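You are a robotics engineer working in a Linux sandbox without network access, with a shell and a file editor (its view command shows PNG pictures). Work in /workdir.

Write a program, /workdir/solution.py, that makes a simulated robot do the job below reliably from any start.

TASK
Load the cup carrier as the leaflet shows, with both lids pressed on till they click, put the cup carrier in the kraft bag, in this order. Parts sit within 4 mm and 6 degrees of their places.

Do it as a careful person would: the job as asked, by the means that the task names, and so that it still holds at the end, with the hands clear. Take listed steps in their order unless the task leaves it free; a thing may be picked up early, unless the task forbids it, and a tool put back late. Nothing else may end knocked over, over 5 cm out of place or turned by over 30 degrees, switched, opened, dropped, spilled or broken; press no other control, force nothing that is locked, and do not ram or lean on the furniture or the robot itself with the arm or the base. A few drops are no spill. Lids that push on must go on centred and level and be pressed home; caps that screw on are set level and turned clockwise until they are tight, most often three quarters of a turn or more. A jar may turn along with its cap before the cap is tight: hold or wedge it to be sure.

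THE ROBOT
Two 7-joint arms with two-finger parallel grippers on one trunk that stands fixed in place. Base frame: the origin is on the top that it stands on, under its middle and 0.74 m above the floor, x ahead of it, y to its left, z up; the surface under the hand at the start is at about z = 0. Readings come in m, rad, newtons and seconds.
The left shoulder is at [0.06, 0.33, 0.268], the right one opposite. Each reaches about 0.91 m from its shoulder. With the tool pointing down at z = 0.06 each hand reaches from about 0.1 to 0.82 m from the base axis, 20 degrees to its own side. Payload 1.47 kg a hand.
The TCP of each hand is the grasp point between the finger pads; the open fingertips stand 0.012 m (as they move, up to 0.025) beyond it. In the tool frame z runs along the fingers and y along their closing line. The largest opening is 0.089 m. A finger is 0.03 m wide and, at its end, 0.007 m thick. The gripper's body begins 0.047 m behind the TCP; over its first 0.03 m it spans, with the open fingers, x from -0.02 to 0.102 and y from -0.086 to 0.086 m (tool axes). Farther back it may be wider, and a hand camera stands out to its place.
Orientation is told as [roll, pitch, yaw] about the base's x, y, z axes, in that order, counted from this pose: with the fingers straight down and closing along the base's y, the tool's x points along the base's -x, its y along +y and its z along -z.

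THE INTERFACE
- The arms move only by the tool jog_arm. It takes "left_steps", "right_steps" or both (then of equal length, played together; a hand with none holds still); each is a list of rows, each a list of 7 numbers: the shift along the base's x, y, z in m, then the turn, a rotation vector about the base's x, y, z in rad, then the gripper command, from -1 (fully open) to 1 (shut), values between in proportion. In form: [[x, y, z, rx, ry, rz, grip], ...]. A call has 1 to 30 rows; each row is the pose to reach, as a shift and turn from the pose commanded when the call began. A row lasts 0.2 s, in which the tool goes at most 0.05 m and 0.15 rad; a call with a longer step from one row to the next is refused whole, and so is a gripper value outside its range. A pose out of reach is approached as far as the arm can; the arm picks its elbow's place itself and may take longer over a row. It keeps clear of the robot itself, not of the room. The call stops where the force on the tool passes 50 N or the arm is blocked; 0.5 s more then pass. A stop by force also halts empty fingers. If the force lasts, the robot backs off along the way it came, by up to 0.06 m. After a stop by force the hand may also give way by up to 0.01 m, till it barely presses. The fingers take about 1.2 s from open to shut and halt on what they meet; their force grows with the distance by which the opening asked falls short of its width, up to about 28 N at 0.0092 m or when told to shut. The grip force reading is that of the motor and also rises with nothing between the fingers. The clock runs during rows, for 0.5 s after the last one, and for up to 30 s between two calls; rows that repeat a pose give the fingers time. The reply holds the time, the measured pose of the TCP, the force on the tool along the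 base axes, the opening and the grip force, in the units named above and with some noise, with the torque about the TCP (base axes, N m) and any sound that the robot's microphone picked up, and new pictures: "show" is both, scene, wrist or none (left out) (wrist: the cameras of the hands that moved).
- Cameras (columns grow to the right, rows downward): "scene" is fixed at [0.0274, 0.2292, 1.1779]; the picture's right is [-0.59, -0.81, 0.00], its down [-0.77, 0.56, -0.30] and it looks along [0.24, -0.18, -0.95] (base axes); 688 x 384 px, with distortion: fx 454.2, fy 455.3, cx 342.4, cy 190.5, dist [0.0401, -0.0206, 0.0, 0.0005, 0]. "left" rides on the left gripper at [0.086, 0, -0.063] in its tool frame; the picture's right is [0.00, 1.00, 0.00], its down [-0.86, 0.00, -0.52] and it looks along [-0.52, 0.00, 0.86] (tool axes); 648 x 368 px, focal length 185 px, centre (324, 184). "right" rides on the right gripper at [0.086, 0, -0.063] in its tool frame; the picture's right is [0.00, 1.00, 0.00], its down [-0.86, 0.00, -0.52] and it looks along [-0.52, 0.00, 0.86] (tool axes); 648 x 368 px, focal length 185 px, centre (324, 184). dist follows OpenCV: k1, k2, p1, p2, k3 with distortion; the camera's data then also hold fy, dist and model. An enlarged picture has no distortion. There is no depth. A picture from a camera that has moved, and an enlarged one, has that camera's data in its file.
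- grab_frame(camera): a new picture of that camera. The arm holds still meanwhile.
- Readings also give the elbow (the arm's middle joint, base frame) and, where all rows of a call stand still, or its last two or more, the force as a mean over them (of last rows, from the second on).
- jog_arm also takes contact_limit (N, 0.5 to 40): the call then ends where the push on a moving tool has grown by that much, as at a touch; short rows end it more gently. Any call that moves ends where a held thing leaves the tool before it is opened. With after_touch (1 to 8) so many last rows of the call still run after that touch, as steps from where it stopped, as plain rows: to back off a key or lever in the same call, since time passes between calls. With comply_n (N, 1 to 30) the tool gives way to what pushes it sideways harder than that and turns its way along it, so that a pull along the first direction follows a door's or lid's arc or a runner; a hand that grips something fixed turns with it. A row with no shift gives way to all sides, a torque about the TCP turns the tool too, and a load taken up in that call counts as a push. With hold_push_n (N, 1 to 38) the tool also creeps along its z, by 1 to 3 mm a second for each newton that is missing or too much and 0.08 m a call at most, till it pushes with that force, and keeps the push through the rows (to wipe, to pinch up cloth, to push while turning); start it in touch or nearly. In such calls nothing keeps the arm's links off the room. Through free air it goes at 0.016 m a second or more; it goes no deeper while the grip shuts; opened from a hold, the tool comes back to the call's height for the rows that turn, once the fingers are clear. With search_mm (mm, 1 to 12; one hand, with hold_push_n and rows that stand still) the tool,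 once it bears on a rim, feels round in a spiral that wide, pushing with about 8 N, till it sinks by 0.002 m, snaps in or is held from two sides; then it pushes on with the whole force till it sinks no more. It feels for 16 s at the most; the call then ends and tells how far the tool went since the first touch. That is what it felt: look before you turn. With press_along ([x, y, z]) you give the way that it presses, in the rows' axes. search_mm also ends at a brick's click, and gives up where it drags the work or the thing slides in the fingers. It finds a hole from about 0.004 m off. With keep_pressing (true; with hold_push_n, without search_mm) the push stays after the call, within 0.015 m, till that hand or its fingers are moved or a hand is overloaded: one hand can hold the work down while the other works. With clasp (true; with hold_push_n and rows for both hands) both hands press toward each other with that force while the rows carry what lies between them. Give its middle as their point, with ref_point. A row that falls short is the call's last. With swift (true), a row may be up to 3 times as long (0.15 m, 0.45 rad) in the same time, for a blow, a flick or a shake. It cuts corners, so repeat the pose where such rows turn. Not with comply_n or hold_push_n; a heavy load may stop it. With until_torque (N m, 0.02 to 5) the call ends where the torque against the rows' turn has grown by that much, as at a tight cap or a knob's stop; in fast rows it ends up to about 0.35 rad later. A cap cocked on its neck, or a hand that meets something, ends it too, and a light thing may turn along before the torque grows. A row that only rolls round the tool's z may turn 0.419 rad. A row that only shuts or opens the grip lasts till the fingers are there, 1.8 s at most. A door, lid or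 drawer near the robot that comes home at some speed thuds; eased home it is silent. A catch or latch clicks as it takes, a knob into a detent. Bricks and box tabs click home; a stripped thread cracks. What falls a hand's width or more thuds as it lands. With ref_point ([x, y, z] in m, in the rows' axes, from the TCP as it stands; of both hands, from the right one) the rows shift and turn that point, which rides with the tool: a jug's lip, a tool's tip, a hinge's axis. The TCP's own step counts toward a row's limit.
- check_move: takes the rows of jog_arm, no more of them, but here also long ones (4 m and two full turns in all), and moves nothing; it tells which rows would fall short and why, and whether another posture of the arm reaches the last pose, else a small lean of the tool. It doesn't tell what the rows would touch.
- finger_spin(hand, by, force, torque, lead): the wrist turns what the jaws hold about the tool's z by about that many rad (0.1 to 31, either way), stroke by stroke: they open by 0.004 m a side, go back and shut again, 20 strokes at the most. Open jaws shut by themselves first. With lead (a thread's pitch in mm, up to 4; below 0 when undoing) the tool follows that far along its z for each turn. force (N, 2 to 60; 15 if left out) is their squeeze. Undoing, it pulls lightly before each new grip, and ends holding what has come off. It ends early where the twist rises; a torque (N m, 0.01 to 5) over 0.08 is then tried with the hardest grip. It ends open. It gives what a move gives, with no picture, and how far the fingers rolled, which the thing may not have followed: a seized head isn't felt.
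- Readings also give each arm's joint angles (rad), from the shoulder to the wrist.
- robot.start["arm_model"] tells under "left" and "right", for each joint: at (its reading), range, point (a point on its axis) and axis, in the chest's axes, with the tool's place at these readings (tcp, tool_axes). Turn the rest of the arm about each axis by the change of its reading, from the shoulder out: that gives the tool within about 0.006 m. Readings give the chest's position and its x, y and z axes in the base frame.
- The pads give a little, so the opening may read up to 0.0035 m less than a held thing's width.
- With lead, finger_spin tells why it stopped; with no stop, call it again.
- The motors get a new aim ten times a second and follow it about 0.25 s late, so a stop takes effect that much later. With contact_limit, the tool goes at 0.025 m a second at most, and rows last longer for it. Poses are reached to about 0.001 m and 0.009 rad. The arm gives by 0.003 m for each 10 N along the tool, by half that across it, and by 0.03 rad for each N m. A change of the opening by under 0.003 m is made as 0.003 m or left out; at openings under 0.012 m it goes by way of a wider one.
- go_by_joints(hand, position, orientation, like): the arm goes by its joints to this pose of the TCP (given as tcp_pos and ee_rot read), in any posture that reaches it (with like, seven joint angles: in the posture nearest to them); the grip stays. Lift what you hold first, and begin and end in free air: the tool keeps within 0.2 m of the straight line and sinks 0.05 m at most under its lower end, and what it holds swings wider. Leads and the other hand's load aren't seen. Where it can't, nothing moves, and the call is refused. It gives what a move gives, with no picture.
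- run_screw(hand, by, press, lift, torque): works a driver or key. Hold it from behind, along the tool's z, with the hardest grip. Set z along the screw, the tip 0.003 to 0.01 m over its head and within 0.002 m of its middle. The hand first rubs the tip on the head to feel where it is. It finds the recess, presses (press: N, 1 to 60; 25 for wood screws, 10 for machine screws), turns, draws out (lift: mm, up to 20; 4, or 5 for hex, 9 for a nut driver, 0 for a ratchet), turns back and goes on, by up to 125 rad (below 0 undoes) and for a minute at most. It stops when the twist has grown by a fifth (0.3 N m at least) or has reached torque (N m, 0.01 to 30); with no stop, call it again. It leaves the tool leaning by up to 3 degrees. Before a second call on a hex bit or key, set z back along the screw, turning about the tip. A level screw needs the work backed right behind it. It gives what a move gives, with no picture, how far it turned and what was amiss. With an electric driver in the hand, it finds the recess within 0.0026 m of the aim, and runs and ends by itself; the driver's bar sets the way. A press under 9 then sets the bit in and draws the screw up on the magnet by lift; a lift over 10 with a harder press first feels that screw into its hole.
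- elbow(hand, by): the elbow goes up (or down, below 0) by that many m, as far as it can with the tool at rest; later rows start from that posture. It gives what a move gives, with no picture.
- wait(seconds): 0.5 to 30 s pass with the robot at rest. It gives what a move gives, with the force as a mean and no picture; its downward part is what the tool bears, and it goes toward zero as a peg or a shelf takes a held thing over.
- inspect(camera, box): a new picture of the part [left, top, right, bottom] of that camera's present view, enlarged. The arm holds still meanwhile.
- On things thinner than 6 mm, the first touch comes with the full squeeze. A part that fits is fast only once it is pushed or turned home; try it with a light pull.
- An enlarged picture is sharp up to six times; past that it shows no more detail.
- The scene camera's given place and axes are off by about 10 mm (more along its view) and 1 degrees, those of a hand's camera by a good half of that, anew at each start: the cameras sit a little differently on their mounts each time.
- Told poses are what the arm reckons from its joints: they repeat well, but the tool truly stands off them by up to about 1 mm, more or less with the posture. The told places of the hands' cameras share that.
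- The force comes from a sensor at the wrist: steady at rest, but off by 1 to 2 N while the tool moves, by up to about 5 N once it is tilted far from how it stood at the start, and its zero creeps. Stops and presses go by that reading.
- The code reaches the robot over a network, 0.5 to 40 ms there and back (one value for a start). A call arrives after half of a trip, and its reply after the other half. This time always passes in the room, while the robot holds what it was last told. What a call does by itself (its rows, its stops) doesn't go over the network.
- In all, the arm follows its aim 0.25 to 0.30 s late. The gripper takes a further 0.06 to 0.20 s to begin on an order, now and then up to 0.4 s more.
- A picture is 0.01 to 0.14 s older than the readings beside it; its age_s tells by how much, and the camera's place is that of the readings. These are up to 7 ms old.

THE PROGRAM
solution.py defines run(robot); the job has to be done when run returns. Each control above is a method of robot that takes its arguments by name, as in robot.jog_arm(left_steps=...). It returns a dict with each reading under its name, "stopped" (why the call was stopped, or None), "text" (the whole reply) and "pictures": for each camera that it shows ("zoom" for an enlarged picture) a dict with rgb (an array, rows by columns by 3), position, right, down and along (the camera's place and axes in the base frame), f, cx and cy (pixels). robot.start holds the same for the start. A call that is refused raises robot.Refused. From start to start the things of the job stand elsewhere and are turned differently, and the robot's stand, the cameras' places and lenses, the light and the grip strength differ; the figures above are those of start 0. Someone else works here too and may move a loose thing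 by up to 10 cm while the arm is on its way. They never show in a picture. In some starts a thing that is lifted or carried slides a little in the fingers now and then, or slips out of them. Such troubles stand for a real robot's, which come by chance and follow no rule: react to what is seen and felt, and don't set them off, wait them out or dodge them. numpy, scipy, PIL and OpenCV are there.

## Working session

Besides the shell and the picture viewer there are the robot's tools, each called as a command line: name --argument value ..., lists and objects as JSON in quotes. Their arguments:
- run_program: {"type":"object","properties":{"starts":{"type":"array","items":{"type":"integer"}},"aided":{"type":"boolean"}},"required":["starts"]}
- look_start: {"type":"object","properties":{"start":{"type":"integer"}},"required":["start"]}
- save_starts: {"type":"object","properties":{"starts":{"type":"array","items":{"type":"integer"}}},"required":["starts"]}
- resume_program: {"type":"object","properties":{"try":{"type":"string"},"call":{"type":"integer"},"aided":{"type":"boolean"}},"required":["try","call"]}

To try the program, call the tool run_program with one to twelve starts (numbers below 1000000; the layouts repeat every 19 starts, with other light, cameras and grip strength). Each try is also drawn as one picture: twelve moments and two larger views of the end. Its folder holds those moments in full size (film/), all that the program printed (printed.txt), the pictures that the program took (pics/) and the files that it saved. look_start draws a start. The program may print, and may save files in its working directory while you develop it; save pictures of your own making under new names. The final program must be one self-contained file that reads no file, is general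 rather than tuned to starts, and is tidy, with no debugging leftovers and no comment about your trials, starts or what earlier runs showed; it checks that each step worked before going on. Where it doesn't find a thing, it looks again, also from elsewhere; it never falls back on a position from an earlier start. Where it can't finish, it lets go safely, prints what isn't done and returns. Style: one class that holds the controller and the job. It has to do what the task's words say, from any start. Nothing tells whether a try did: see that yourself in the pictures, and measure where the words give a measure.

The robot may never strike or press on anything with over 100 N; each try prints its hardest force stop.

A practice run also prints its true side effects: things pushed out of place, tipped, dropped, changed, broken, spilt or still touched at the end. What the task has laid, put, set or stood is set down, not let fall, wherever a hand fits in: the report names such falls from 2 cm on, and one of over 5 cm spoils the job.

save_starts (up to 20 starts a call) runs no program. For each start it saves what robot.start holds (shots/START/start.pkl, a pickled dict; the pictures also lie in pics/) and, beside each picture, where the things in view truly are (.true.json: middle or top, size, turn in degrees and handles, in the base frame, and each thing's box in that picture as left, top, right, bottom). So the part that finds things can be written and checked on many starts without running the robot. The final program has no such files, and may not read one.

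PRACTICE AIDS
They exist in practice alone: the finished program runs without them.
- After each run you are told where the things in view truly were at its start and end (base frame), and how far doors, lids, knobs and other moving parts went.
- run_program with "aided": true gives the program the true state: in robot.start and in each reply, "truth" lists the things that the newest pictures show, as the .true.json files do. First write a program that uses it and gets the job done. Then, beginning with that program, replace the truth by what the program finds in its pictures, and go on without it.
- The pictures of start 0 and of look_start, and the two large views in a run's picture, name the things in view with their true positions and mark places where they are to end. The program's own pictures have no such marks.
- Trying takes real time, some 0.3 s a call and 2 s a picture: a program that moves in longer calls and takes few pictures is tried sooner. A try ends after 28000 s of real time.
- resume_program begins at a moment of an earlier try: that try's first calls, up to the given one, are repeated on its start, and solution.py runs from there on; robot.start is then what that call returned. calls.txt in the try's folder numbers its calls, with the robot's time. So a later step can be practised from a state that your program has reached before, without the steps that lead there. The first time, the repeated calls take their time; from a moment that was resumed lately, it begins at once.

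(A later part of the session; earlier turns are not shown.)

```bash
cd /workdir && cat src/12_edges.py src/15_class.py src/20_kin.py
```

```text
# ---------------------------------------------------------------------------------- their edges

# An edge point has a place, a tangent, a direction in which its mix of colours (tone) rises, a
# direction from which it can be seen (none for the flank of a round body) and a weight for the
# opposite contrast, which an outline can have. Round things are drawn with their x toward the eye.
EDGE = np.dtype([(name, float, 3) for name in ("point", "tangent", "rise", "facing", "tone")] + [("flip", float)])
WHITE, KRAFT, AMBER = np.array([0, 0.4, 0.6]), np.array([0.4, 0.6, 0]), np.array([0, 1.5, -1.5])
RED = np.array([1, -1, 0])


def edge(point, tangent, rise, facing, tone, flip):
    edges = np.zeros(len(point), EDGE)
    for name, value in zip(EDGE.names, (point, tangent, rise, facing, tone, flip)):
        edges[name] = value
    return edges


def ring(radius, height, tone, centre=(0, 0), side=0, flip=0.0):
    """A level circle with more of the tone inside or above it: all of it, its near (1) or its far side (-1)."""
    angles = np.linspace(-1.3, 1.3, int(8 + radius * 400)) if side else np.arange(0, 1, 1 / int(12 + radius * 800)) * 2 * np.pi
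    out = np.c_[np.cos(angles), np.sin(angles), 0 * angles] * (side or 1)
    return edge(radius * out + (*centre, height), np.cross(Z, out), Z if side > 0 else -out, out if side > 0 else Z, tone, flip)


def beneath(edges):
    """The same edges as seen from below."""
    edges["facing"] = -Z
    return edges


def ends(top, foot, height, top_tone, foot_tone):
    """What a round body with these radii shows of its two ends once it lies on its side."""
    upper = ring(top, height, -top_tone, side=1, flip=0.4)
    upper["facing"] = unit(upper["facing"] - 2 * Z)
    return np.concatenate([upper, beneath(ring(foot, 0, foot_tone, side=-1, flip=0.4))])


def flanks(low, high, tone, flip=0.5):
    """Both outlines of a round body between two (radius, height) pairs."""
    radius, height = np.linspace(low, high, int(3 + (high[1] - low[1]) * 200))[1:-1].T
    slope = (high[0] - low[0]) / (high[1] - low[1])
    return np.concatenate([edge(np.c_[0 * radius, side * radius, height], (0, side * slope, 1), -side * Y, 0, tone, flip) for side in (1, -1)])


def line(start, end, rise, facing, tone, flip=0.0, trim=0.003):
    along = unit(np.subtract(end, start))
    count = int(2 + 55 * norm(np.subtract(end, start)) ** 0.75)
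    return edge(np.linspace(start + trim * along, end - trim * along, count), along, rise, facing, tone, flip)


def square(x, y, height, tone, centre=(0, 0), facing=(0, 1), flip=0.0, trim=0.003):
    """A level rectangle with more of the tone inside, seen from a mix of (outside, above)."""
    corners = np.array([(x, y, 0), (-x, y, 0), (-x, -y, 0), (x, -y, 0), (x, y, 0)]) + (*centre, height)
    return np.concatenate([line(start, end, -out, facing[0] * out + facing[1] * Z, tone, flip, trim)
                           for start, end, out in zip(corners, corners[1:], (Y, -X, -Y, X))])


def uprights(x, y, low, high, tone):
    """The upright edges of a thin slab that lies along x, as seen on its faces and, from nearly straight on, on its ends."""
    return np.concatenate([line((end * x, face * y, low), (end * x, face * y, high), rise, facing, tone, 0.5)
                           for end, face in product((1, -1), repeat=2) for rise, facing in ((-end * X, face * Y), (-face * Y, end * X / 8))])


def turned(frame, edges):
    edges = edges.copy()
    edges["point"] = moved(frame, edges["point"])
    for name in ("tangent", "rise", "facing"):
        edges[name] = edges[name] @ frame[:3, :3].T
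    return edges


# The first list of each kind holds the edges that the search looks for, the second those that only sharpen the fit.
CURVES = {
    "vial": ([ring(0.0113, 0.069, WHITE, flip=0.4)],
             [ring(0.0113, 0.0557, WHITE - AMBER, side=1), flanks((0.0113, 0.056), (0.0113, 0.069), WHITE),
              flanks((0.0108, 0), (0.0108, 0.056), AMBER, 0.2), ring(0.0108, 0.0013, AMBER, side=1, flip=0.2),
              ends(0.0113, 0.0108, 0.069, WHITE, AMBER)]),
    "cup": ([ring(0.0303, 0.115, WHITE, flip=0.4), ring(0.0252, 0.115, -WHITE), ring(0.0224, 0.115, WHITE), ring(0.0079, 0.115, -WHITE)],
            [ring(0.0285, 0.102, WHITE, side=1), ring(0.0277, 0.0866, -WHITE, side=1), ring(0.0263, 0.0594, WHITE, side=1),
             flanks((0.0263, 0.06), (0.0277, 0.086), WHITE), flanks((0.0225, 0), (0.0256, 0.058), -WHITE),
             ends(0.0303, 0.0225, 0.115, WHITE, -WHITE)]),
    "lid": ([ring(0.0322, 0.0057, WHITE, flip=0.3), ring(0.0038, 0.015, -WHITE, flip=0.4)],
            [ring(0.0322, 0, WHITE, side=1, flip=0.5), ring(0.0249, 0.0197, WHITE, flip=0.5), ring(0.0208, 0.0197, -WHITE, flip=0.5),
             beneath(ring(0.0325, 0, WHITE, flip=0.3)), beneath(ring(0.0038, 0.0145, -WHITE, flip=0.4)),
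             beneath(ring(0.0263, 0.0058, -WHITE, side=-1, flip=0.3))]),
    "straw": ([ring(0.0043, 0.15, WHITE, flip=0.4)],
              [ring(0.005, band + side * 0.0039, side * WHITE, side=1) for band in (0.0239, 0.1261) for side in (1, -1)]
              + [flanks((0.005, low), (0.005, high), WHITE) for low, high in ((0, 0.02), (0.028, 0.122), (0.13, 0.15))]
              + [ring(0.0045, 0.001, WHITE, side=1, flip=0.4), ends(0.0045, 0.0045, 0.15, WHITE, WHITE)]),
    "napkin": ([square(0.025, 0.007, 0.0894, WHITE, flip=0.4, trim=0.002)],
               [square(0.025, 0.007, 0.0565, WHITE, facing=(1, 0)), square(0.025, 0.007, 0.0335, -WHITE, facing=(1, 0)),
                square(0.025, 0.007, 0, WHITE, facing=(1, 0), flip=0.4), uprights(0.025, 0.007, 0.056, 0.09, WHITE),
                uprights(0.025, 0.007, 0, 0.0335, WHITE)]),
    "stand": ([square(0.095, 0.0275, 0.0393, KRAFT, trim=0.008)], [square(0.095, 0.0275, 0.0005, AMBER, facing=(1, 0), trim=0.008)]),
    "carrier": ([square(0.097, 0.057, 0.0494, KRAFT), square(0.027, 0.009, 0.0494, -KRAFT, (0, 0.036))]
                + [ring(radius, 0.0494, -KRAFT, (side * x, y)) for side in (1, -1)
                   for x, y, radius in ((0.049, 0.036, 0.0119), (0.08, 0.036, 0.0061), (0.0515, -0.0175, 0.0265))],
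                [ring(0.0335, 0.0504, -side * RED, (side * 0.0515, -0.0175)) for side in (1, -1)]
                + [line((x, -0.049, 0.177), (x, 0.021, 0.177), -np.sign(x) * X, Z, KRAFT, 0.4, 0.01) for x in (0.003, -0.003)]),
    "bag": ([square(0.079, 0.118, 0.0005, AMBER / 2 + KRAFT / 2)], [square(0.0905, 0.132, 0.16, 3 * KRAFT, flip=1)]),
    "leaflet": ([turned(BOARD, square(0.21, 0.1485, 0, WHITE, (0, 0.1485), trim=0.006))], []),
}
EDGES = {kind: np.concatenate(first + second) for kind, (first, second) in CURVES.items()}


def facing_edges(kind, eye):
    """The edges of a thing that face an eye, both in its own frame."""
    edges, far = EDGES[kind].copy(), np.hypot(*eye[:2]) + 1e-9
    if kind in ("vial", "cup", "lid", "straw"):
        flank = ~edges["facing"].any(1)
        points, tangents = edges["point"][flank], edges["tangent"][flank]
        sine = (points[:, 1] + tangents[:, 1] * (eye[2] - points[:, 2])) / far
        edges["point"][flank, :2] = points[:, 1:2] * np.c_[sine, np.sqrt(np.maximum(1 - sine ** 2, 0))]
        edges["facing"][flank] = (np.abs(sine) < 0.8)[:, None] * unit(X + Z * eye[2] / far)
        edges = turned(pose(turn=Z * np.arctan2(eye[1], eye[0])), edges)
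    sight = unit(eye - edges["point"])
    return edges[((sight * edges["facing"]).sum(1) > 0.1) & (np.abs((sight * edges["tangent"]).sum(1)) < 0.97)]


def rests(kind, leans, heights=(0,), axes=(X,)):
    """Frames of a thing that leans so much, its middle over the origin and its lowest point at one of the heights."""
    frames = []
    for angle, height, axis in product(leans, heights, axes):
        points = moved(pose(turn=axis * angle), EDGES[kind]["point"])
        frames.append(pose((*-(points.min(0) + points.max(0))[:2] / 2, height - points[:, 2].min()), axis * angle))
    return frames


# How a thing that has fallen may have come to rest, other than standing on the table: (flat, propped up).
SHELVES, LEDGES, SLANTS = (0.04, 0.05), (0, 0.013, 0.026, 0.04), np.arange(0.25, 1.55, 0.25)
FALLEN = {
    "vial": (rests("vial", [np.pi / 2], (0, *SHELVES)) + rests("vial", [0], SHELVES), rests("vial", [*SLANTS, *SLANTS + 1.5], LEDGES)),
    "napkin": (rests("napkin", [np.pi / 2], (0, *SHELVES), (X, Y)) + rests("napkin", [0], SHELVES), rests("napkin", SLANTS, LEDGES, (X, Y))),
    "cup": (rests("cup", [1.503]), rests("cup", [*SLANTS, 1.75, 2], LEDGES[:2])),
    "lid": (rests("lid", [np.pi], (0, *SHELVES)) + rests("lid", [0], SHELVES), rests("lid", [*SLANTS, *SLANTS + 1.45], LEDGES)),
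    "straw": (rests("straw", [np.pi / 2], (0, *SHELVES)), rests("straw", np.arange(0.2, 1.55, 0.1), LEDGES[:2])),
}

# The grooves between the napkins look like their edges, so a fit of them may be a layer off.
LAYERS = {"napkin": (0, -0.0035, 0.0035)}
# How freely a fit may shift a thing along x, y and z and turn it about them; in the fingers, those of the tool.
STANDING = np.array([0.005, 0.005, 1e-6, 1e-6, 1e-6, 0.05])
NEARBY = np.array([0.005, 0.005, 0.002, 1e-6, 1e-6, 0.05])
SEATED = np.array([0.002, 0.002, 0.001, 0.025, 0.025, 0.01])
PROPPED = np.array([0.005, 0.005, 0.005, 0.1, 0.1, 0.05])
GRIPPED = np.array([0.0015, 0.00015, 0.0015, 0.002, 0.03, 0.002])
SURE = 0.3
class Thing:
    """Something on the table, or seated in another thing, its base."""

    def __init__(self, kind, place, base=None, colour=None):
        self.kind, self.place, self.base, self.colour = kind, place, base, colour

    @property
    def frame(self):
        return self.base.frame @ self.place if self.base else self.place

    @frame.setter
    def frame(self, frame):
        self.place = inv(self.base.frame) @ frame if self.base else frame

    @property
    def points(self):
        return moved(self.frame, SKINS[self.kind])

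    @property
    def solids(self):
        return placed(self.frame, SOLIDS[self.kind])

    @property
    def socketed(self):
        """Whether it sits in a hole or on a rim, where it can lean a little."""
        return bool(self.base) and self.kind != "carrier"

    @property
    def entry(self):
        """The shifts, in base axes, by which it has to come into its place; None where that is straight down."""
        return BAG_ENTRY @ self.base.frame[:3, :3].T if self.base and self.base.kind == "bag" else None

    @contextmanager
    def imagined(self, frame):
        """Take it to be in another frame for the time being."""
        before = self.base, self.place
        self.base, self.place = None, frame
        yield
        self.base, self.place = before

    def rests_on(self, other):
        """Whether it is the other thing or goes along with it."""
        return self is other or bool(self.base and self.base.rests_on(other))


class View:
    """A picture from a hand's camera, with the tool, the fingers and the spheres round the robot as they stood."""

    def __init__(self, hand, picture, tool, jaws, body):
        self.hand, self.tool, self.jaws, self.body = hand, tool, jaws, body
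        axes = np.transpose([picture[name] for name in ("right", "down", "along")])
        self.told = pose(picture["position"], Rotation.from_matrix(axes).as_rotvec())
        self.focal, self.centre = picture["f"], np.array([picture["cx"], picture["cy"]]) - 0.5
        self.rgb = picture["rgb"]
        self.size = np.array(self.rgb.shape[1::-1])
        self.features = None


class Missing(Exception):
    """The things given are not seen where they were."""


class Unfinished(Exception):
    """The job cannot go on."""


class Packer:
    """Drives the two arms and does the job with them."""

    def __init__(self, robot):
        self.robot, self.reply = robot, robot.start
        self.arms = {hand: self.build_arm(hand) for hand in SIDE}
        for hand, arm in self.arms.items():
            arm.stops = np.array([self.folded(hand, bearing, *spot) for bearing in np.arange(-1.6, 2.9, 0.4)
                                  for spot in ((0.15, 0.58), (0.3, 0.45), (0.48, 0.45))])
            arm.other = self.folded(OTHER[hand], 2.8, 0.35, 0.5)
        self.working = "left"
        self.opening = dict.fromkeys(SIDE, OPEN)
        self.mounts = {hand: np.zeros(6) for hand in SIDE}
        self.things = []
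        self.held = self.way = None
        self.hover = 0.3
        self.ground = None
        self.clicked = False
        self.vouched, self.failures, self.tries = [], [], Counter()
        self.chance = np.random.default_rng(0)

    # ------------------------------------------------------------------------------ readings

    def call(self, control, **arguments):
        self.reply = getattr(self.robot, control)(**arguments)
        self.clicked |= "snap" in self.reply["text"]

    def all(self, kind):
        return [thing for thing in self.things if thing.kind == kind]

    def holds(self, kind):
        return bool(self.held) and self.held.kind == kind

    def joints(self, hand):
        return np.array(self.reply[hand + "_joint angles"])

    def tool(self, hand):
        turn = Rotation.from_euler("xyz", self.reply[hand + "_ee_rot"]).as_rotvec()
        return pose(self.reply[hand + "_tcp_pos"], turn) @ DOWN


    # ------------------------------------------------------------------------------ kinematics

    def build_arm(self, hand):
        """The arm's joints, tool and cover of spheres with all joints at zero, in the base frame."""
        model = self.robot.start["arm_model"][hand]
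        chest = pose(self.reply["chest position"])
        chest[:3, :3] = np.transpose(self.reply["chest axes"])
        tool = pose(model["tcp"])
        tool[:3, :3] = Rotation.from_matrix(np.transpose(model["tool_axes"])).as_matrix()
        low, high = np.transpose(model["range"])
        arm = SimpleNamespace(points=moved(chest, np.array(model["point"])), tool=chest @ tool, low=low, high=high,
                              axes=unit(np.array(model["axis"]) @ chest[:3, :3].T))
        frames = self.link_frames(arm, -np.array([model["at"]]))[0]
        arm.points = np.array([moved(frame, point) for frame, point in zip(frames, arm.points)])
        arm.axes = np.einsum("nij,nj->ni", frames[:7, :3, :3], arm.axes)
        arm.tool = frames[7] @ arm.tool
        arm.shoulder = arm.points[1]
        covers = [beads(start, end, radius) for _, start, end, radius in LINKS]
        arm.beads = np.vstack(covers) * [1, SIDE[hand], 1, 1] + np.r_[arm.shoulder, 0]
        arm.links = np.repeat([link[0] for link in LINKS], [len(cover) for cover in covers])
        return arm

    @staticmethod
    def link_frames(arm, postures):
        """For each posture, how the base and the seven links have moved from the zero posture."""
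        frames = [np.tile(np.eye(4), (len(postures), 1, 1))]
        for point, axis, angles in zip(arm.points, arm.axes, postures.T):
            cross = np.cross(np.eye(3), axis)
            joint = frames[0].copy()
            joint[:, :3, :3] += np.sin(angles)[:, None, None] * cross + (1 - np.cos(angles))[:, None, None] * (cross @ cross)
            joint[:, :3, 3] = point - joint[:, :3, :3] @ point
            frames.append(frames[-1] @ joint)
        return np.stack(frames, 1)

    def tool_at(self, hand, postures):
        return self.link_frames(self.arms[hand], np.atleast_2d(postures))[:, 7] @ self.arms[hand].tool

    def solve(self, hand, tools, seeds, rounds=45):
        """Postures near the seeds that reach the tool poses, and which of them do."""
        arm, postures = self.arms[hand], np.array(seeds, float)
        for _ in range(rounds):
            frames = self.link_frames(arm, postures)
            reached = frames[:, 7] @ arm.tool
            axes = np.einsum("nkij,kj->nki", frames[:, :7, :3, :3], arm.axes)
            points = np.einsum("nkij,kj->nki", frames[:, :7, :3, :3], arm.points) + frames[:, :7, :3, 3]
            error = np.c_[tools[..., :3, 3] - reached[:, :3, 3], 0.3 * turn_between(reached, tools)]
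            effect = np.concatenate([np.cross(axes, reached[:, None, :3, 3] - points), 0.3 * axes], 2)
            normal = np.swapaxes(effect, 1, 2) @ effect + 1e-4 * np.eye(6)
            step = (effect @ np.linalg.solve(normal, error[..., None]))[..., 0]
            step /= np.maximum(1, np.abs(step).max(1, keepdims=True) / 0.3)
            postures = np.clip(postures + step, arm.low + 0.05, arm.high - 0.05)
        return postures, norm(error, axis=1) < 5e-4

    def plain_posture(self, hand, tool):
        """The elbow-up posture for a tool pose, or None."""
        offset = tool[:3, 3] - self.arms[hand].shoulder
        bearing = -SIDE[hand] * np.arctan2(offset[1], offset[0])
        postures, good = self.solve(hand, tool, [[bearing, 0, 0, 1.6, 0, 1.6, roll] for roll in (-2, 0, 2)])
        return min(postures[good], key=lambda q: abs(q[2]) + abs(q[4]), default=None)

    def folded(self, hand, bearing, reach, height, roll=0.0):
        """A posture with the tool upright, so far from the shoulder on a bearing counted outward."""
        arm = self.arms[hand]
        tool = pose(arm.shoulder * [1, 1, 0] + [reach, 0, height], Z * np.pi) @ DOWN
        posture = self.solve(hand, tool, [[0, 0, 0, 1.6, 0, 1.6, 0]])[0][0]
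        return posture + [-bearing, 0, 0, 0, 0, 0, roll]

    # ------------------------------------------------------------------------------ clearance

    def spheres(self, hand, postures, opening, load=None):
        """Centres for each posture, radii and link numbers of the spheres that cover an arm and its load."""
        arm = self.arms[hand]
        extra = hand_beads(opening) if load is None else np.vstack([hand_beads(opening), load])
        cover = np.vstack([arm.beads, np.c_[moved(arm.tool, extra[:, :3]), extra[:, 3]]])
        links = np.r_[arm.links, np.full(len(extra), 7)]
        frames = self.link_frames(arm, np.atleast_2d(postures))
        centres = np.concatenate([cover[links == k, :3] @ np.swapaxes(frames[:, k, :3, :3], 1, 2) + frames[:, k, None, :3, 3]
                                  for k in range(8)], 1)
        return centres, cover[:, 3], links

    def robot_gap(self, hand, postures, opening, load=None, other=None):
        """For each posture, the least gap between the arm and the rest of the robot."""
        centres, radii, links = self.spheres(hand, postures, opening, load)
        far, far_radii, _ = self.spheres(OTHER[hand], self.joints(OTHER[hand]) if other is None else other, OPEN)
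        fixed = np.vstack([MAST, np.c_[far[0], far_radii]])
        moving = links > 1
        apart = links[moving, None] - links >= np.where(links[moving, None] == 7, 3, 4)
        reach = radii[moving, None] + np.r_[np.where(links < 5, radii, -1), fixed[:, 3]]
        reach[:, :len(links)][~apart] = -1
        return np.array([(cdist(own[moving], np.vstack([own, fixed[:, :3]])) - reach).min() for own in centres])

    def room_gap(self, hand, postures, opening, solids, load=None, first_link=3, last_link=7):
        """For each posture, the least gap between these links of the arm and the solids."""
        centres, radii, links = self.spheres(hand, postures, opening, load)
        chosen = (links >= first_link) & (links <= last_link)
        return (distance(centres[:, chosen], solids) - radii[chosen]).min(1)
```

```bash
cd /workdir && cat src/30_motion.py src/40_plan.py
```

```text
    def obstacles(self, moving=None, into_bag=False):
        """The solids of all known things but the one that moves, with the wall behind the leaflet."""
        bagging = moving and any(map(moving.rests_on, self.all("bag")))
        extra = {"leaflet": [WALL], "bag": PARTED_HANDLES if into_bag else HANDLES if bagging else OVER_BAG}
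        return [solid for thing in self.things if not thing.rests_on(moving)
                for solid in placed(thing.frame, SOLIDS[thing.kind] + extra.get(thing.kind, []))] + ([] if self.all("leaflet") else UNSEEN)

    @staticmethod
    def load_beads(thing, way):
        """Spheres, in the tool frame, round a thing that is held this way."""
        return np.c_[moved(inv(way.tool), BEADS[thing.kind][:, :3]), BEADS[thing.kind][:, 3]]

    def transit_gap(self, hand, postures):
        """For each posture, how much room is left beyond what a move through free air needs."""
        held, opening = self.held, self.opening[hand]
        load = self.load_beads(held, self.way) if held else None
        low = block((-2, 2), (-2, 2), (-1, 0.165 if self.all("bag") else 0.275))
        gap = np.min([self.robot_gap(hand, postures, opening, load) - 0.02,
                      self.room_gap(hand, postures, opening, self.obstacles(held) + [TABLE], load) - 0.02,
                      self.room_gap(hand, postures, opening, [low], load, first_link=7)], 0)
        if held and held.kind in ("cup", "carrier"):
            leans = lean(self.tool_at(hand, postures) @ inv(self.way.tool))
            gap = np.minimum(gap, 0.1 * (0.12 + 2 * lean(self.way.tool @ DOWN) - leans))
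        return gap

    # ------------------------------------------------------------------------------ motion

    def jog(self, hand, changes, **options):
        rows = [[*map(float, change), 1 - 2 * self.opening[hand] / OPEN] for change in changes]
        self.call("jog_arm", **{hand + "_steps": rows}, **options)

    def glide(self, hand, target, step, **options):
        """Move the tool along a straight line, the carrier without a jolt; tells whether it got there."""
        start = self.tool(hand)
        change = np.r_[target[:3, 3] - start[:3, 3], turn_between(start, target)]
        count = int(min(max(norm(change[:3]) / step, norm(change[3:]) / 0.05), 29)) + 1
        shares = eased(min(3 * count, 30)) if self.holds("carrier") else np.linspace(0, 1, count + 1)
        self.jog(hand, np.outer(shares[1:], change), **options)
        self.check_grip()
        return not self.reply["stopped"] and norm(self.tool(hand)[:3, 3] - target[:3, 3]) < 0.003

    def reach(self, hand, target):
        """Move the tool slowly, stopping at a touch; tells whether it got to the target."""
        self.glide(hand, target, 0.005, contact_limit=4)
        return norm(self.tool(hand)[:3, 3] - target[:3, 3]) < 0.003

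    def grip(self, hand, opening):
        """Drive the fingers to an opening; gives the opening that they reach."""
        self.opening[hand] = opening
        self.jog(hand, np.zeros((2, 6)))
        return self.reply[hand + "_grip_width"]

    def swing(self, hand, posture):
        """Turn the joints evenly toward a posture, while the tool stays near a straight line; gives the share of the way made."""
        for share in (1, 0.5, 0.3, 0.15):
            postures = self.joints(hand) + np.outer(np.linspace(0, share, 12), posture - self.joints(hand))
            tools = self.tool_at(hand, postures)
            points = tools[:, :3, 3]
            stray = cdist(points, np.linspace(points[0], points[-1], 12)).min(1).max()
            if stray < 0.15 and points[:, 2].min() > points[[0, -1], 2].min() - 0.035:
                angles = Rotation.from_matrix((tools[-1] @ DOWN)[:3, :3]).as_euler("xyz").tolist()
                with suppress(self.robot.Refused):
                    self.call("go_by_joints", hand=hand, position=points[-1].tolist(), orientation=angles, like=postures[-1].tolist())
                    return share if not self.reply["stopped"] and np.abs(self.joints(hand) - postures[-1]).max() < 0.7 else 0
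        return self.carry(hand, posture) if np.abs(posture - self.joints(hand)).max() < 1 else 0

    def carry(self, hand, posture):
        """Lead the tool gently along the way toward a posture; the carrier is kept level, so that nothing in it tips."""
        def level(tool):
            return steadied(tool @ inv(self.way.tool), self.way.point, np.pi) @ self.way.tool if self.holds("carrier") else tool

        if self.holds("carrier") and lean(self.held.frame) > 0.03:
            self.glide(hand, level(self.tool(hand)), 0.01)
        joints, start = self.joints(hand), self.tool(hand)
        for share in (1, 0.5, 0.3, 0.15):
            tools = np.array([level(tool) for tool in self.tool_at(hand, joints + np.outer(share * eased(30), posture - joints))])
            if max(norm(np.diff(tools[:, :3, 3], axis=0), axis=1).max() / 0.025,
                   norm(turn_between(tools[:-1], tools[1:]), axis=1).max() / 0.09) < 1:
                break
        self.jog(hand, np.c_[tools[1:, :3, 3] - tools[0, :3, 3], turn_between(start, tools[1:])])
        return share if norm(self.tool(hand)[:3, 3] - tools[-1, :3, 3]) < 0.01 else 0

    def free_share(self, hand, start, end, lack):
        """The share of the even way from one posture to another that is free.

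        Its two ends may lack so much room, but from there on the room has to grow.
        """
        count = int(np.abs(end - start).max() / 0.1) + 1
        steps = np.arange(1, count + 1)
        least = np.minimum(0.003 * np.array([steps, count - steps]) - np.c_[lack], 0).min(0)
        return np.argmax(np.r_[self.transit_gap(hand, np.linspace(start, end, count + 1)[1:]) < least, True]) / count

    def plain_stops(self, hand, ends):
        """Postures at which a way between two others may turn: above or beside them, or drawn in high."""
        shifts = [pose(Z * 0.12)] + [pose(0.14 * spin[:3, 0] + Z * 0.03) for spin in ROUND[::3]]
        beside, good = self.solve(hand, np.vstack([shift @ self.tool_at(hand, ends) for shift in shifts]), np.tile(ends, (len(shifts), 1)))
        return np.vstack([beside[good], *(self.arms[hand].stops + np.r_[np.zeros(6), roll] for roll in ends[:, 6])])

    def winding_stops(self, hand, ends, lack):
        """The postures along a winding way between two others: a tree of free legs grows from each until they meet."""
        arm, trees = self.arms[hand], [[[end]] for end in ends]

        def grow(side, aim):
            path = min(trees[side], key=lambda path: norm(path[-1] - aim))
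            share = self.free_share(hand, path[-1], aim, (lack[side] * (len(path) == 1), 0))
            tip = path[-1] + (aim - path[-1]) * (share if share == 1 else 0.7 * share)
            if share and self.transit_gap(hand, tip[None])[0] > 0.002:
                trees[side].append(path + [tip])
                return share
            return 0

        for side in (0, 1) * 600:
            aim = trees[side][self.chance.integers(len(trees[side]))][-1] + self.chance.normal(0, 0.4, 7)
            if grow(side, np.clip(aim, arm.low + 0.15, arm.high - 0.15)) and grow(1 - side, trees[side][-1][-1]) == 1:
                return np.array(trees[0][-1] + trees[1][-1])
        return ends

    def route(self, hand, ends, lack, stops, barred):
        """The postures after the first on the shortest free way between two, by some of the stops; or None."""
        nodes = np.vstack([ends, stops[self.transit_gap(hand, stops) > 0]])
        queue, done = [(0.0, 0.0, [0])], set()
        while queue:
            _, length, path = heapq.heappop(queue)
            leg = nodes[path[-2:]]
            if path[-1] in done or len(path) > 1 and (
                    any(np.abs(leg - other).max() < 0.2 for other in barred)
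                    or self.free_share(hand, *leg, lack * [path[-2] == 0, path[-1] == 1]) < 1):
                continue
            if path[-1] == 1:
                return nodes[path[1:]]
            done.add(path[-1])
            ahead = length + 0.4 + norm(nodes - nodes[path[-1]], axis=1)
            for node in set(range(len(nodes))) - done:
                heapq.heappush(queue, (ahead[node] + norm(nodes[node] - ends[1]), ahead[node], path + [node]))
        return None

    def travel(self, hand, goal):
        """Take an arm through free air to a posture; tells whether it got there."""
        barred, way = [], goal[None]
        for _ in range(24):
            ends = np.array([self.joints(hand), goal])
            lack = np.maximum(0.004 - self.transit_gap(hand, ends), 0)
            way = self.route(hand, ends, lack, np.vstack([way[:-1], self.plain_stops(hand, ends)]), barred)
            if way is None:
                way = self.route(hand, ends, lack, self.winding_stops(hand, ends, lack), barred)
            if way is None:
                break
            share = (self.carry if self.holds("carrier") else self.swing)(hand, way[0])
            self.check_grip()
            if share == 1 and len(way) == 1:
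                return True
            if share == 0:
                barred.append([ends[0], way[0]])
            way = way[int(share == 1):]
        return False

    def park(self, hand):
        """Swing an arm behind the table, out of the other's way; tells whether it is there."""
        posture = self.folded(hand, 2.8, 0.35, 0.5, self.joints(hand)[6])
        return np.abs(posture - self.joints(hand)).max() < 0.3 or self.travel(hand, posture)

    def use(self, hand):
        if not self.park(OTHER[hand]):
            raise Unfinished(f"the {OTHER[hand]} arm finds no way to its resting place")
        self.working = hand

    # ------------------------------------------------------------------------------ planning

    @staticmethod
    def hand_room(tools, opening, rise, solids):
        """For each tool pose, the least gap between the hand and the solids on its way straight up."""
        cloud = np.vstack([HAND_SKIN, skin(fingers(opening), 0.012)])
        near = [solid for solid in solids if distance(tools[0, :3, 3] + np.outer((0, 0.1, 0.2), Z), [solid]).min() < 0.3]
        points = cloud @ np.swapaxes(tools[:, :3, :3], 1, 2) + tools[:, None, :3, 3]
        gaps = [distance(points + Z * up, near).min(1) for up in np.linspace(0, rise, 4) ** 2 / rise]
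        # A thin thing could pass between the points of the hand, so its own points are tried as well.
        for solid in near:
            if solid[1].min() < 0.008:
                spikes = (skin([solid], 0.02) - tools[:, None, :3, 3]) @ tools[:, :3, :3]
                gaps.append(distance(spikes, HAND_BODY + HAND_CAMERA + fingers(opening)).min(1))
        return np.min(gaps + [points[:, :len(HAND_SKIN), 2].min(1)], 0)

    def station(self, hand, thing, frames, way, opening, solids, path=None):
        """The best tool pose for holding a thing in one of these frames and the posture above it, or None.

        The tool comes straight down, unless a path of shifts from that pose is given. The margin runs
        from 0, where something may be grazed, by TIGHT, where it only just clears, to 1 for ample room.
        """
        arm, tools, rise = self.arms[hand], frames @ way.tool, max(headroom(thing.kind, frames[0]), 0.05)
        tips = tools[:, 2, 3] + (tools[:, 2, :3] @ skin(fingers(opening), 0.1).T).min(1)
        tools = tools[(np.abs(tools[:, 2, 1]) < 0.3) & (tools[:, 2, 2] < 0.05) & (tips > -0.0005)]
        offset = frames[0, :3, 3] - arm.shoulder
        if not len(tools) or np.hypot(*offset[:2]) > 0.72 + 0.25 * np.hypot(*tools[0, :2, 2]):
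            return None
        # The fingers come as close to what a lying thing rests on as the thing's own underside.
        room = self.hand_room(pose(Z * 0.004 * (lean(frames[0]) > 1)) @ tools, opening, rise, solids)
        margin = np.interp(room, (-0.002, 0.003, 0.015), (0, TIGHT, 1))
        for side, tool in self.failures:
            alike = (norm(tools[:, :3, 3] - tool[:3, 3], axis=1) < 0.03) & (norm(turn_between(tool, tools), axis=1) < 0.5)
            margin = np.where(alike & (side == hand), margin / 3 - 0.05, margin)
        seeds = [[-SIDE[hand] * np.arctan2(offset[1], offset[0]) - swivel, -0.3, swivel, 1.9, 0, 1.5, roll]
                 for swivel, roll in ((0, -1.6), (0, 1.6), (0.6, -1.5), (-0.6, -1.5), (0.6, 1.5), (-0.6, 1.5))]
        tools, margin = np.repeat(tools, len(seeds), 0), np.repeat(margin, len(seeds))
        postures = above = np.resize(seeds, (len(tools), 7))
        load = self.load_beads(thing, way) - [0, 0, 0, 0.025]
        for step, shift in enumerate(np.linspace(Z * rise, 0, 5) if path is None else path):
            keep = margin > 0
            if not keep.any():
                return None
            tools, margin, above = tools[keep], margin[keep], above[keep]
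            postures, good = self.solve(hand, pose(shift) @ tools, postures[keep], 6 if step else 25)
            if not step:
                above = postures
            slack = np.minimum(np.minimum(postures - arm.low, arm.high - postures).min(1), postures[:, 3] - 0.5)
            gaps = np.minimum(self.robot_gap(hand, postures, opening, load, arm.other),
                              self.room_gap(hand, postures, opening, solids + [TABLE], last_link=6))
            margin = np.min([margin, good * np.interp(slack, (0.05, 0.2), (0, 1)), np.interp(gaps, (0.01, 0.017, 0.042), (0, TIGHT, 1))], 0)
        merit = np.sqrt(margin) - 0.8 * (margin < TIGHT) - 0.1 * np.abs(above[:, [2, 4]]).sum(1) - 0.01 * np.abs(above[:, 6])
        best = np.argmax(merit - (margin <= 0))
        return SimpleNamespace(margin=margin[best], merit=merit[best], tool=tools[best], above=above[best]) if margin[best] > 0 else None

    def picks(self, thing, spins=None):
        """The hands, holds and stations that can take a thing up, plainest holds first."""
        solids = self.obstacles(thing)
        spins = SPINS.get(thing.kind, ROUND) if spins is None else spins
        if thing.kind in REVERSIBLE and lean(thing.frame) > 1.3:
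            spins = np.concatenate([spins, spins @ about(Z * REVERSIBLE[thing.kind] / 2, X * np.pi)])
        frames = steadied(thing.frame, HOLDS[thing.kind][0].point) @ spins
        for way in HOLDS[thing.kind] if lean(thing.frame) < 0.85 else SIDE_HOLDS.get(thing.kind, []):
            for hand in (self.working, OTHER[self.working]):
                pick = self.station(hand, thing, frames, way, way.spread, solids)
                if pick:
                    yield hand, way, pick

    def grips(self, thing):
        """The hand and hold that have a thing now, or else its picks."""
        return [(self.working, self.way, SimpleNamespace(merit=1, margin=1))] if thing is self.held else self.picks(thing)

    def best_pick(self, thing, spins=None):
        """A plan only to grip a thing, or None."""
        plans = [SimpleNamespace(thing=thing, hand=hand, way=way, pick=pick) for hand, way, pick in self.picks(thing, spins)]
        return max(plans, key=lambda plan: plan.pick.merit - plan.way.cost + 0.2 * (plan.hand == self.working), default=None)

    def plan(self, thing, seats, picks, spins=None):
        """The best of these picks that also brings the thing to one of the seats, or None."""
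        solids, best = self.obstacles(thing, any(seat.entry is not None for seat in seats)), None
        spins = SPINS.get(thing.kind, ROUND) if spins is None else spins
        for hand, way, pick in picks:
            handicap = way.cost + 0.1 * (hand != self.working)
            if best and best.merit > 0.95 - way.cost:
                break
            for seat in seats:
                if not best or pick.merit - handicap > best.merit:
                    place = self.station(hand, thing, seat.frame @ spins, way, way.width + RELEASE, solids, seat.entry)
                    merit = place and 0.75 * min(pick.merit, place.merit) + 0.25 * max(pick.merit, place.merit) - handicap
                    if place and (not best or merit > best.merit):
                        best = SimpleNamespace(merit=merit, margin=min(pick.margin, place.margin), thing=thing, hand=hand,
                                               way=way, pick=pick, place=place, seat=seat)
        return best

    def feet(self):
        """The solids on which the arms and the mast stand."""
        spots = [(arm.shoulder * [1, 1, 0], 0.065) for arm in self.arms.values()] + [(-0.01 * X, 0.04)]
        return [solid for spot, radius in spots for solid in placed(pose(spot), [post(radius, -0.1, 0.4)])]

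    def clutter(self, thing):
        """All that takes up room on the table but this thing, the robot included."""
        bag = placed(self.all("bag")[0].frame, [block((-0.09, 0.09), (-0.13, 0.13), (0, 0.15))])
        return self.obstacles(thing) + self.feet() + bag + [block((-0.15, 0.06), (-0.05, 0.05), (0, 0.4))]

    def free_spots(self, thing, hand):
        """Frames on the table where a thing has room and this hand can work on it, the roomiest first."""
        grid = np.stack(np.meshgrid(np.arange(-0.2, 0.7, 0.02), np.arange(-0.8, 0.8, 0.02), [0]), -1).reshape(-1, 3)
        grid = grid[self.ground.find_simplex(grid[:, :2]) >= 0]
        spins, probes = ROUND[:1], np.array([(0, 0, 0.01, 0.06), (0, 0, 0.2, 0.08)])
        if thing.kind == "carrier":
            spins, probes = ROUND, np.array([(x, y, 0.01, 0.03) for x in np.linspace(-0.08, 0.08, 6) for y in (-0.04, 0, 0.04)]
                                            + [(x, y, 0.2, 0.08) for x in (-0.07, 0, 0.07) for y in (-0.02, 0.05)])
        frames = np.array([pose(point) @ spins for point in grid]).reshape(-1, 4, 4)
        points = probes[:, :3] @ np.swapaxes(frames[:, :3, :3], 1, 2) + frames[:, None, :3, 3]
        room = (distance(points, self.clutter(thing)) - probes[:, 3]).min(1)
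        reach = {side: norm(frames[:, :2, 3] - arm.shoulder[:2], axis=1) for side, arm in self.arms.items()}
        merit = np.minimum(room, 0.03) - 0.1 * np.abs(reach[hand] - 0.38) - 0.05 * np.maximum(reach[OTHER[hand]] - 0.55, 0)
        merit[room < 0] = -np.inf
        while np.isfinite(merit.max()):
            frame = frames[np.argmax(merit)]
            yield frame
            merit[(norm(frames[:, :2, 3] - frame[:2, 3], axis=1) < 0.06) & (frames[:, :3, 0] @ frame[:3, 0] > 0.8)] = -np.inf

    def margin_after(self, shift, part):
        """The margin with which a part could be loaded after a shift, or stood up if it lies."""
        with shift.thing.imagined(shift.place.tool @ inv(shift.way.tool)):
            stands = islice(self.free_spots(part, shift.hand), 2 * (lean(part.frame) > 0.15 and part.kind != "straw"))
            plan = self.plan(part, self.seats(part) + [Thing(part.kind, stand) for stand in stands], self.picks(part))
        return plan.margin if plan else 0

    def plan_shift(self, thing, picks, part=None, lying=False):
        """A plan that brings a thing to a free spot, or None. If a part is given, the shift has to help that part on."""
        tight = []
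        with thing.imagined(pose(-Z)):
            wanted = picks if part in (None, thing) or not picks else list(self.picks(part))
        spots = islice(self.free_spots(thing, max(wanted, key=lambda pick: pick[2].merit)[0]), 5 if lying else 14) if wanted else ()
        for spot, rest in product(spots, ROUND[self.chance.integers(4)::4] @ FALLEN[thing.kind][0][0] if lying else ROUND[:1]):
            shift = self.plan(thing, [Thing(thing.kind, spot @ rest)], picks, ROUND[:1 if thing.kind == "carrier" else None])
            ahead = shift and min(shift.place.margin, 0.85 * self.margin_after(shift, part) if part else 1)
            if ahead:
                shift.margin = min(shift.margin, ahead)
                if ahead > ROOMY:
                    return shift
                tight.append(shift)
        return max(tight, key=lambda shift: shift.margin, default=None)

    def moves(self, part):
        """Plans that seat a part, then such that shift it, the carrier or a neighbour so that it can be seated."""
        thing, carrier = self.held or part, self.all("carrier")[0]
        if thing is part:
            yield self.plan(part, self.seats(part), self.grips(part))
        picks, fallen = list(self.grips(thing)), lean(thing.frame) > 0.15
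        if picks and not (self.held or fallen or part is carrier):
            yield self.plan_shift(carrier, list(self.picks(carrier)), part)
        if thing.kind != "straw":
            yield self.plan_shift(thing, picks, part)
            anywhere = self.plan_shift(thing, picks)
            if anywhere and not (fallen or self.held):
                anywhere.margin = 0
            yield anywhere
        if fallen and thing.kind in SIDE_HOLDS:
            yield self.plan_shift(thing, picks, thing, lying=True)
        for other in [] if self.held else self.things:
            if other.kind in HOLDS and other is not part and not other.base and spacing(other.frame, part.frame) < 0.25:
                yield self.plan_shift(other, list(self.picks(other)), part)

    def plan_push(self, thing):
        """The hand, its way and station, and the shift by which shut fingers can push a thing to a roomier place; or None."""
        points, clutter, solids = thing.points, self.clutter(thing), self.obstacles(thing)
        middle, centre, own = points.mean(0) * [1, 1, 0], self.ground.points.mean(0), thing.solids

        def merit(shift):
            reach = min(norm((middle + shift - arm.shoulder)[:2]) for arm in self.arms.values())
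            return min(distance(middle + shift + Z * 0.02, clutter), 0.1) - 0.4 * max(abs(reach - 0.43) - 0.12, 0) - 0.05 * norm(shift)

        for shift in sorted(np.vstack([length * ROUND[:, :3, 0] for length in (0.05, 0.1)]), key=merit, reverse=True):
            free = distance(points + np.linspace(0, shift, 6)[:, None], clutter).min(1)
            inward = self.ground.find_simplex((middle + shift)[:2]) >= 0 or shift[:2] @ unit(centre - middle[:2]) > 0.03
            if not inward or free.min() < min(free[0], 0.004) - 0.001:
                continue
            ahead, stroke = unit(shift), shift + 0.015 * unit(shift)
            rays = middle + Z * 0.005 + np.outer((0, 0.012, -0.012, 0.022, -0.022), np.cross(Z, ahead)) - np.arange(0, 0.15, 0.003)[:, None, None] * ahead
            starts = rays[len(rays) - np.argmax(distance(rays, own)[::-1] < 0.022, 0) - 1, range(5)] * [1, 1, 0]
            frames = np.concatenate([pose(start, Z * np.arctan2(*ahead[1::-1])) @ ROUND[::2] for start in starts])
            swept = [solid for share in (0, 0.5, 1) for solid in placed(pose(-share * stroke), solids)] + own
            for way, hand in product(PUSHES, (self.working, OTHER[self.working])):
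                tips = np.array([moved(frame @ way.tool, skin(fingers(0)[::4], 0.004)) + 0.025 * ahead for frame in frames])
                meeting = distance(tips, own).min(1) < -0.003
                station = meeting.any() and self.station(hand, thing, frames[meeting], way, 0, swept, [Z * 0.27, Z * 0.14, Z * 0, stroke / 2, stroke])
                if station:
                    return SimpleNamespace(hand=hand, way=way, station=station, stroke=stroke, shift=shift)
        return None

    def next_move(self, part):
        """The first move toward seating a part that has some room to spare, else the roomiest, else None.

        The more tries the part has taken, the less room will do.
        """
        tight, enough = [], min(TIGHT if self.held else ROOMY, ROOMY - 0.02 * max(self.tries[part] - 2, 0))
        for plan in filter(None, self.moves(part)):
            if plan.margin > max(enough, 0):
                return plan
            tight.append(plan)
        return max(tight, key=lambda plan: min(plan.margin, TIGHT), default=None)
```

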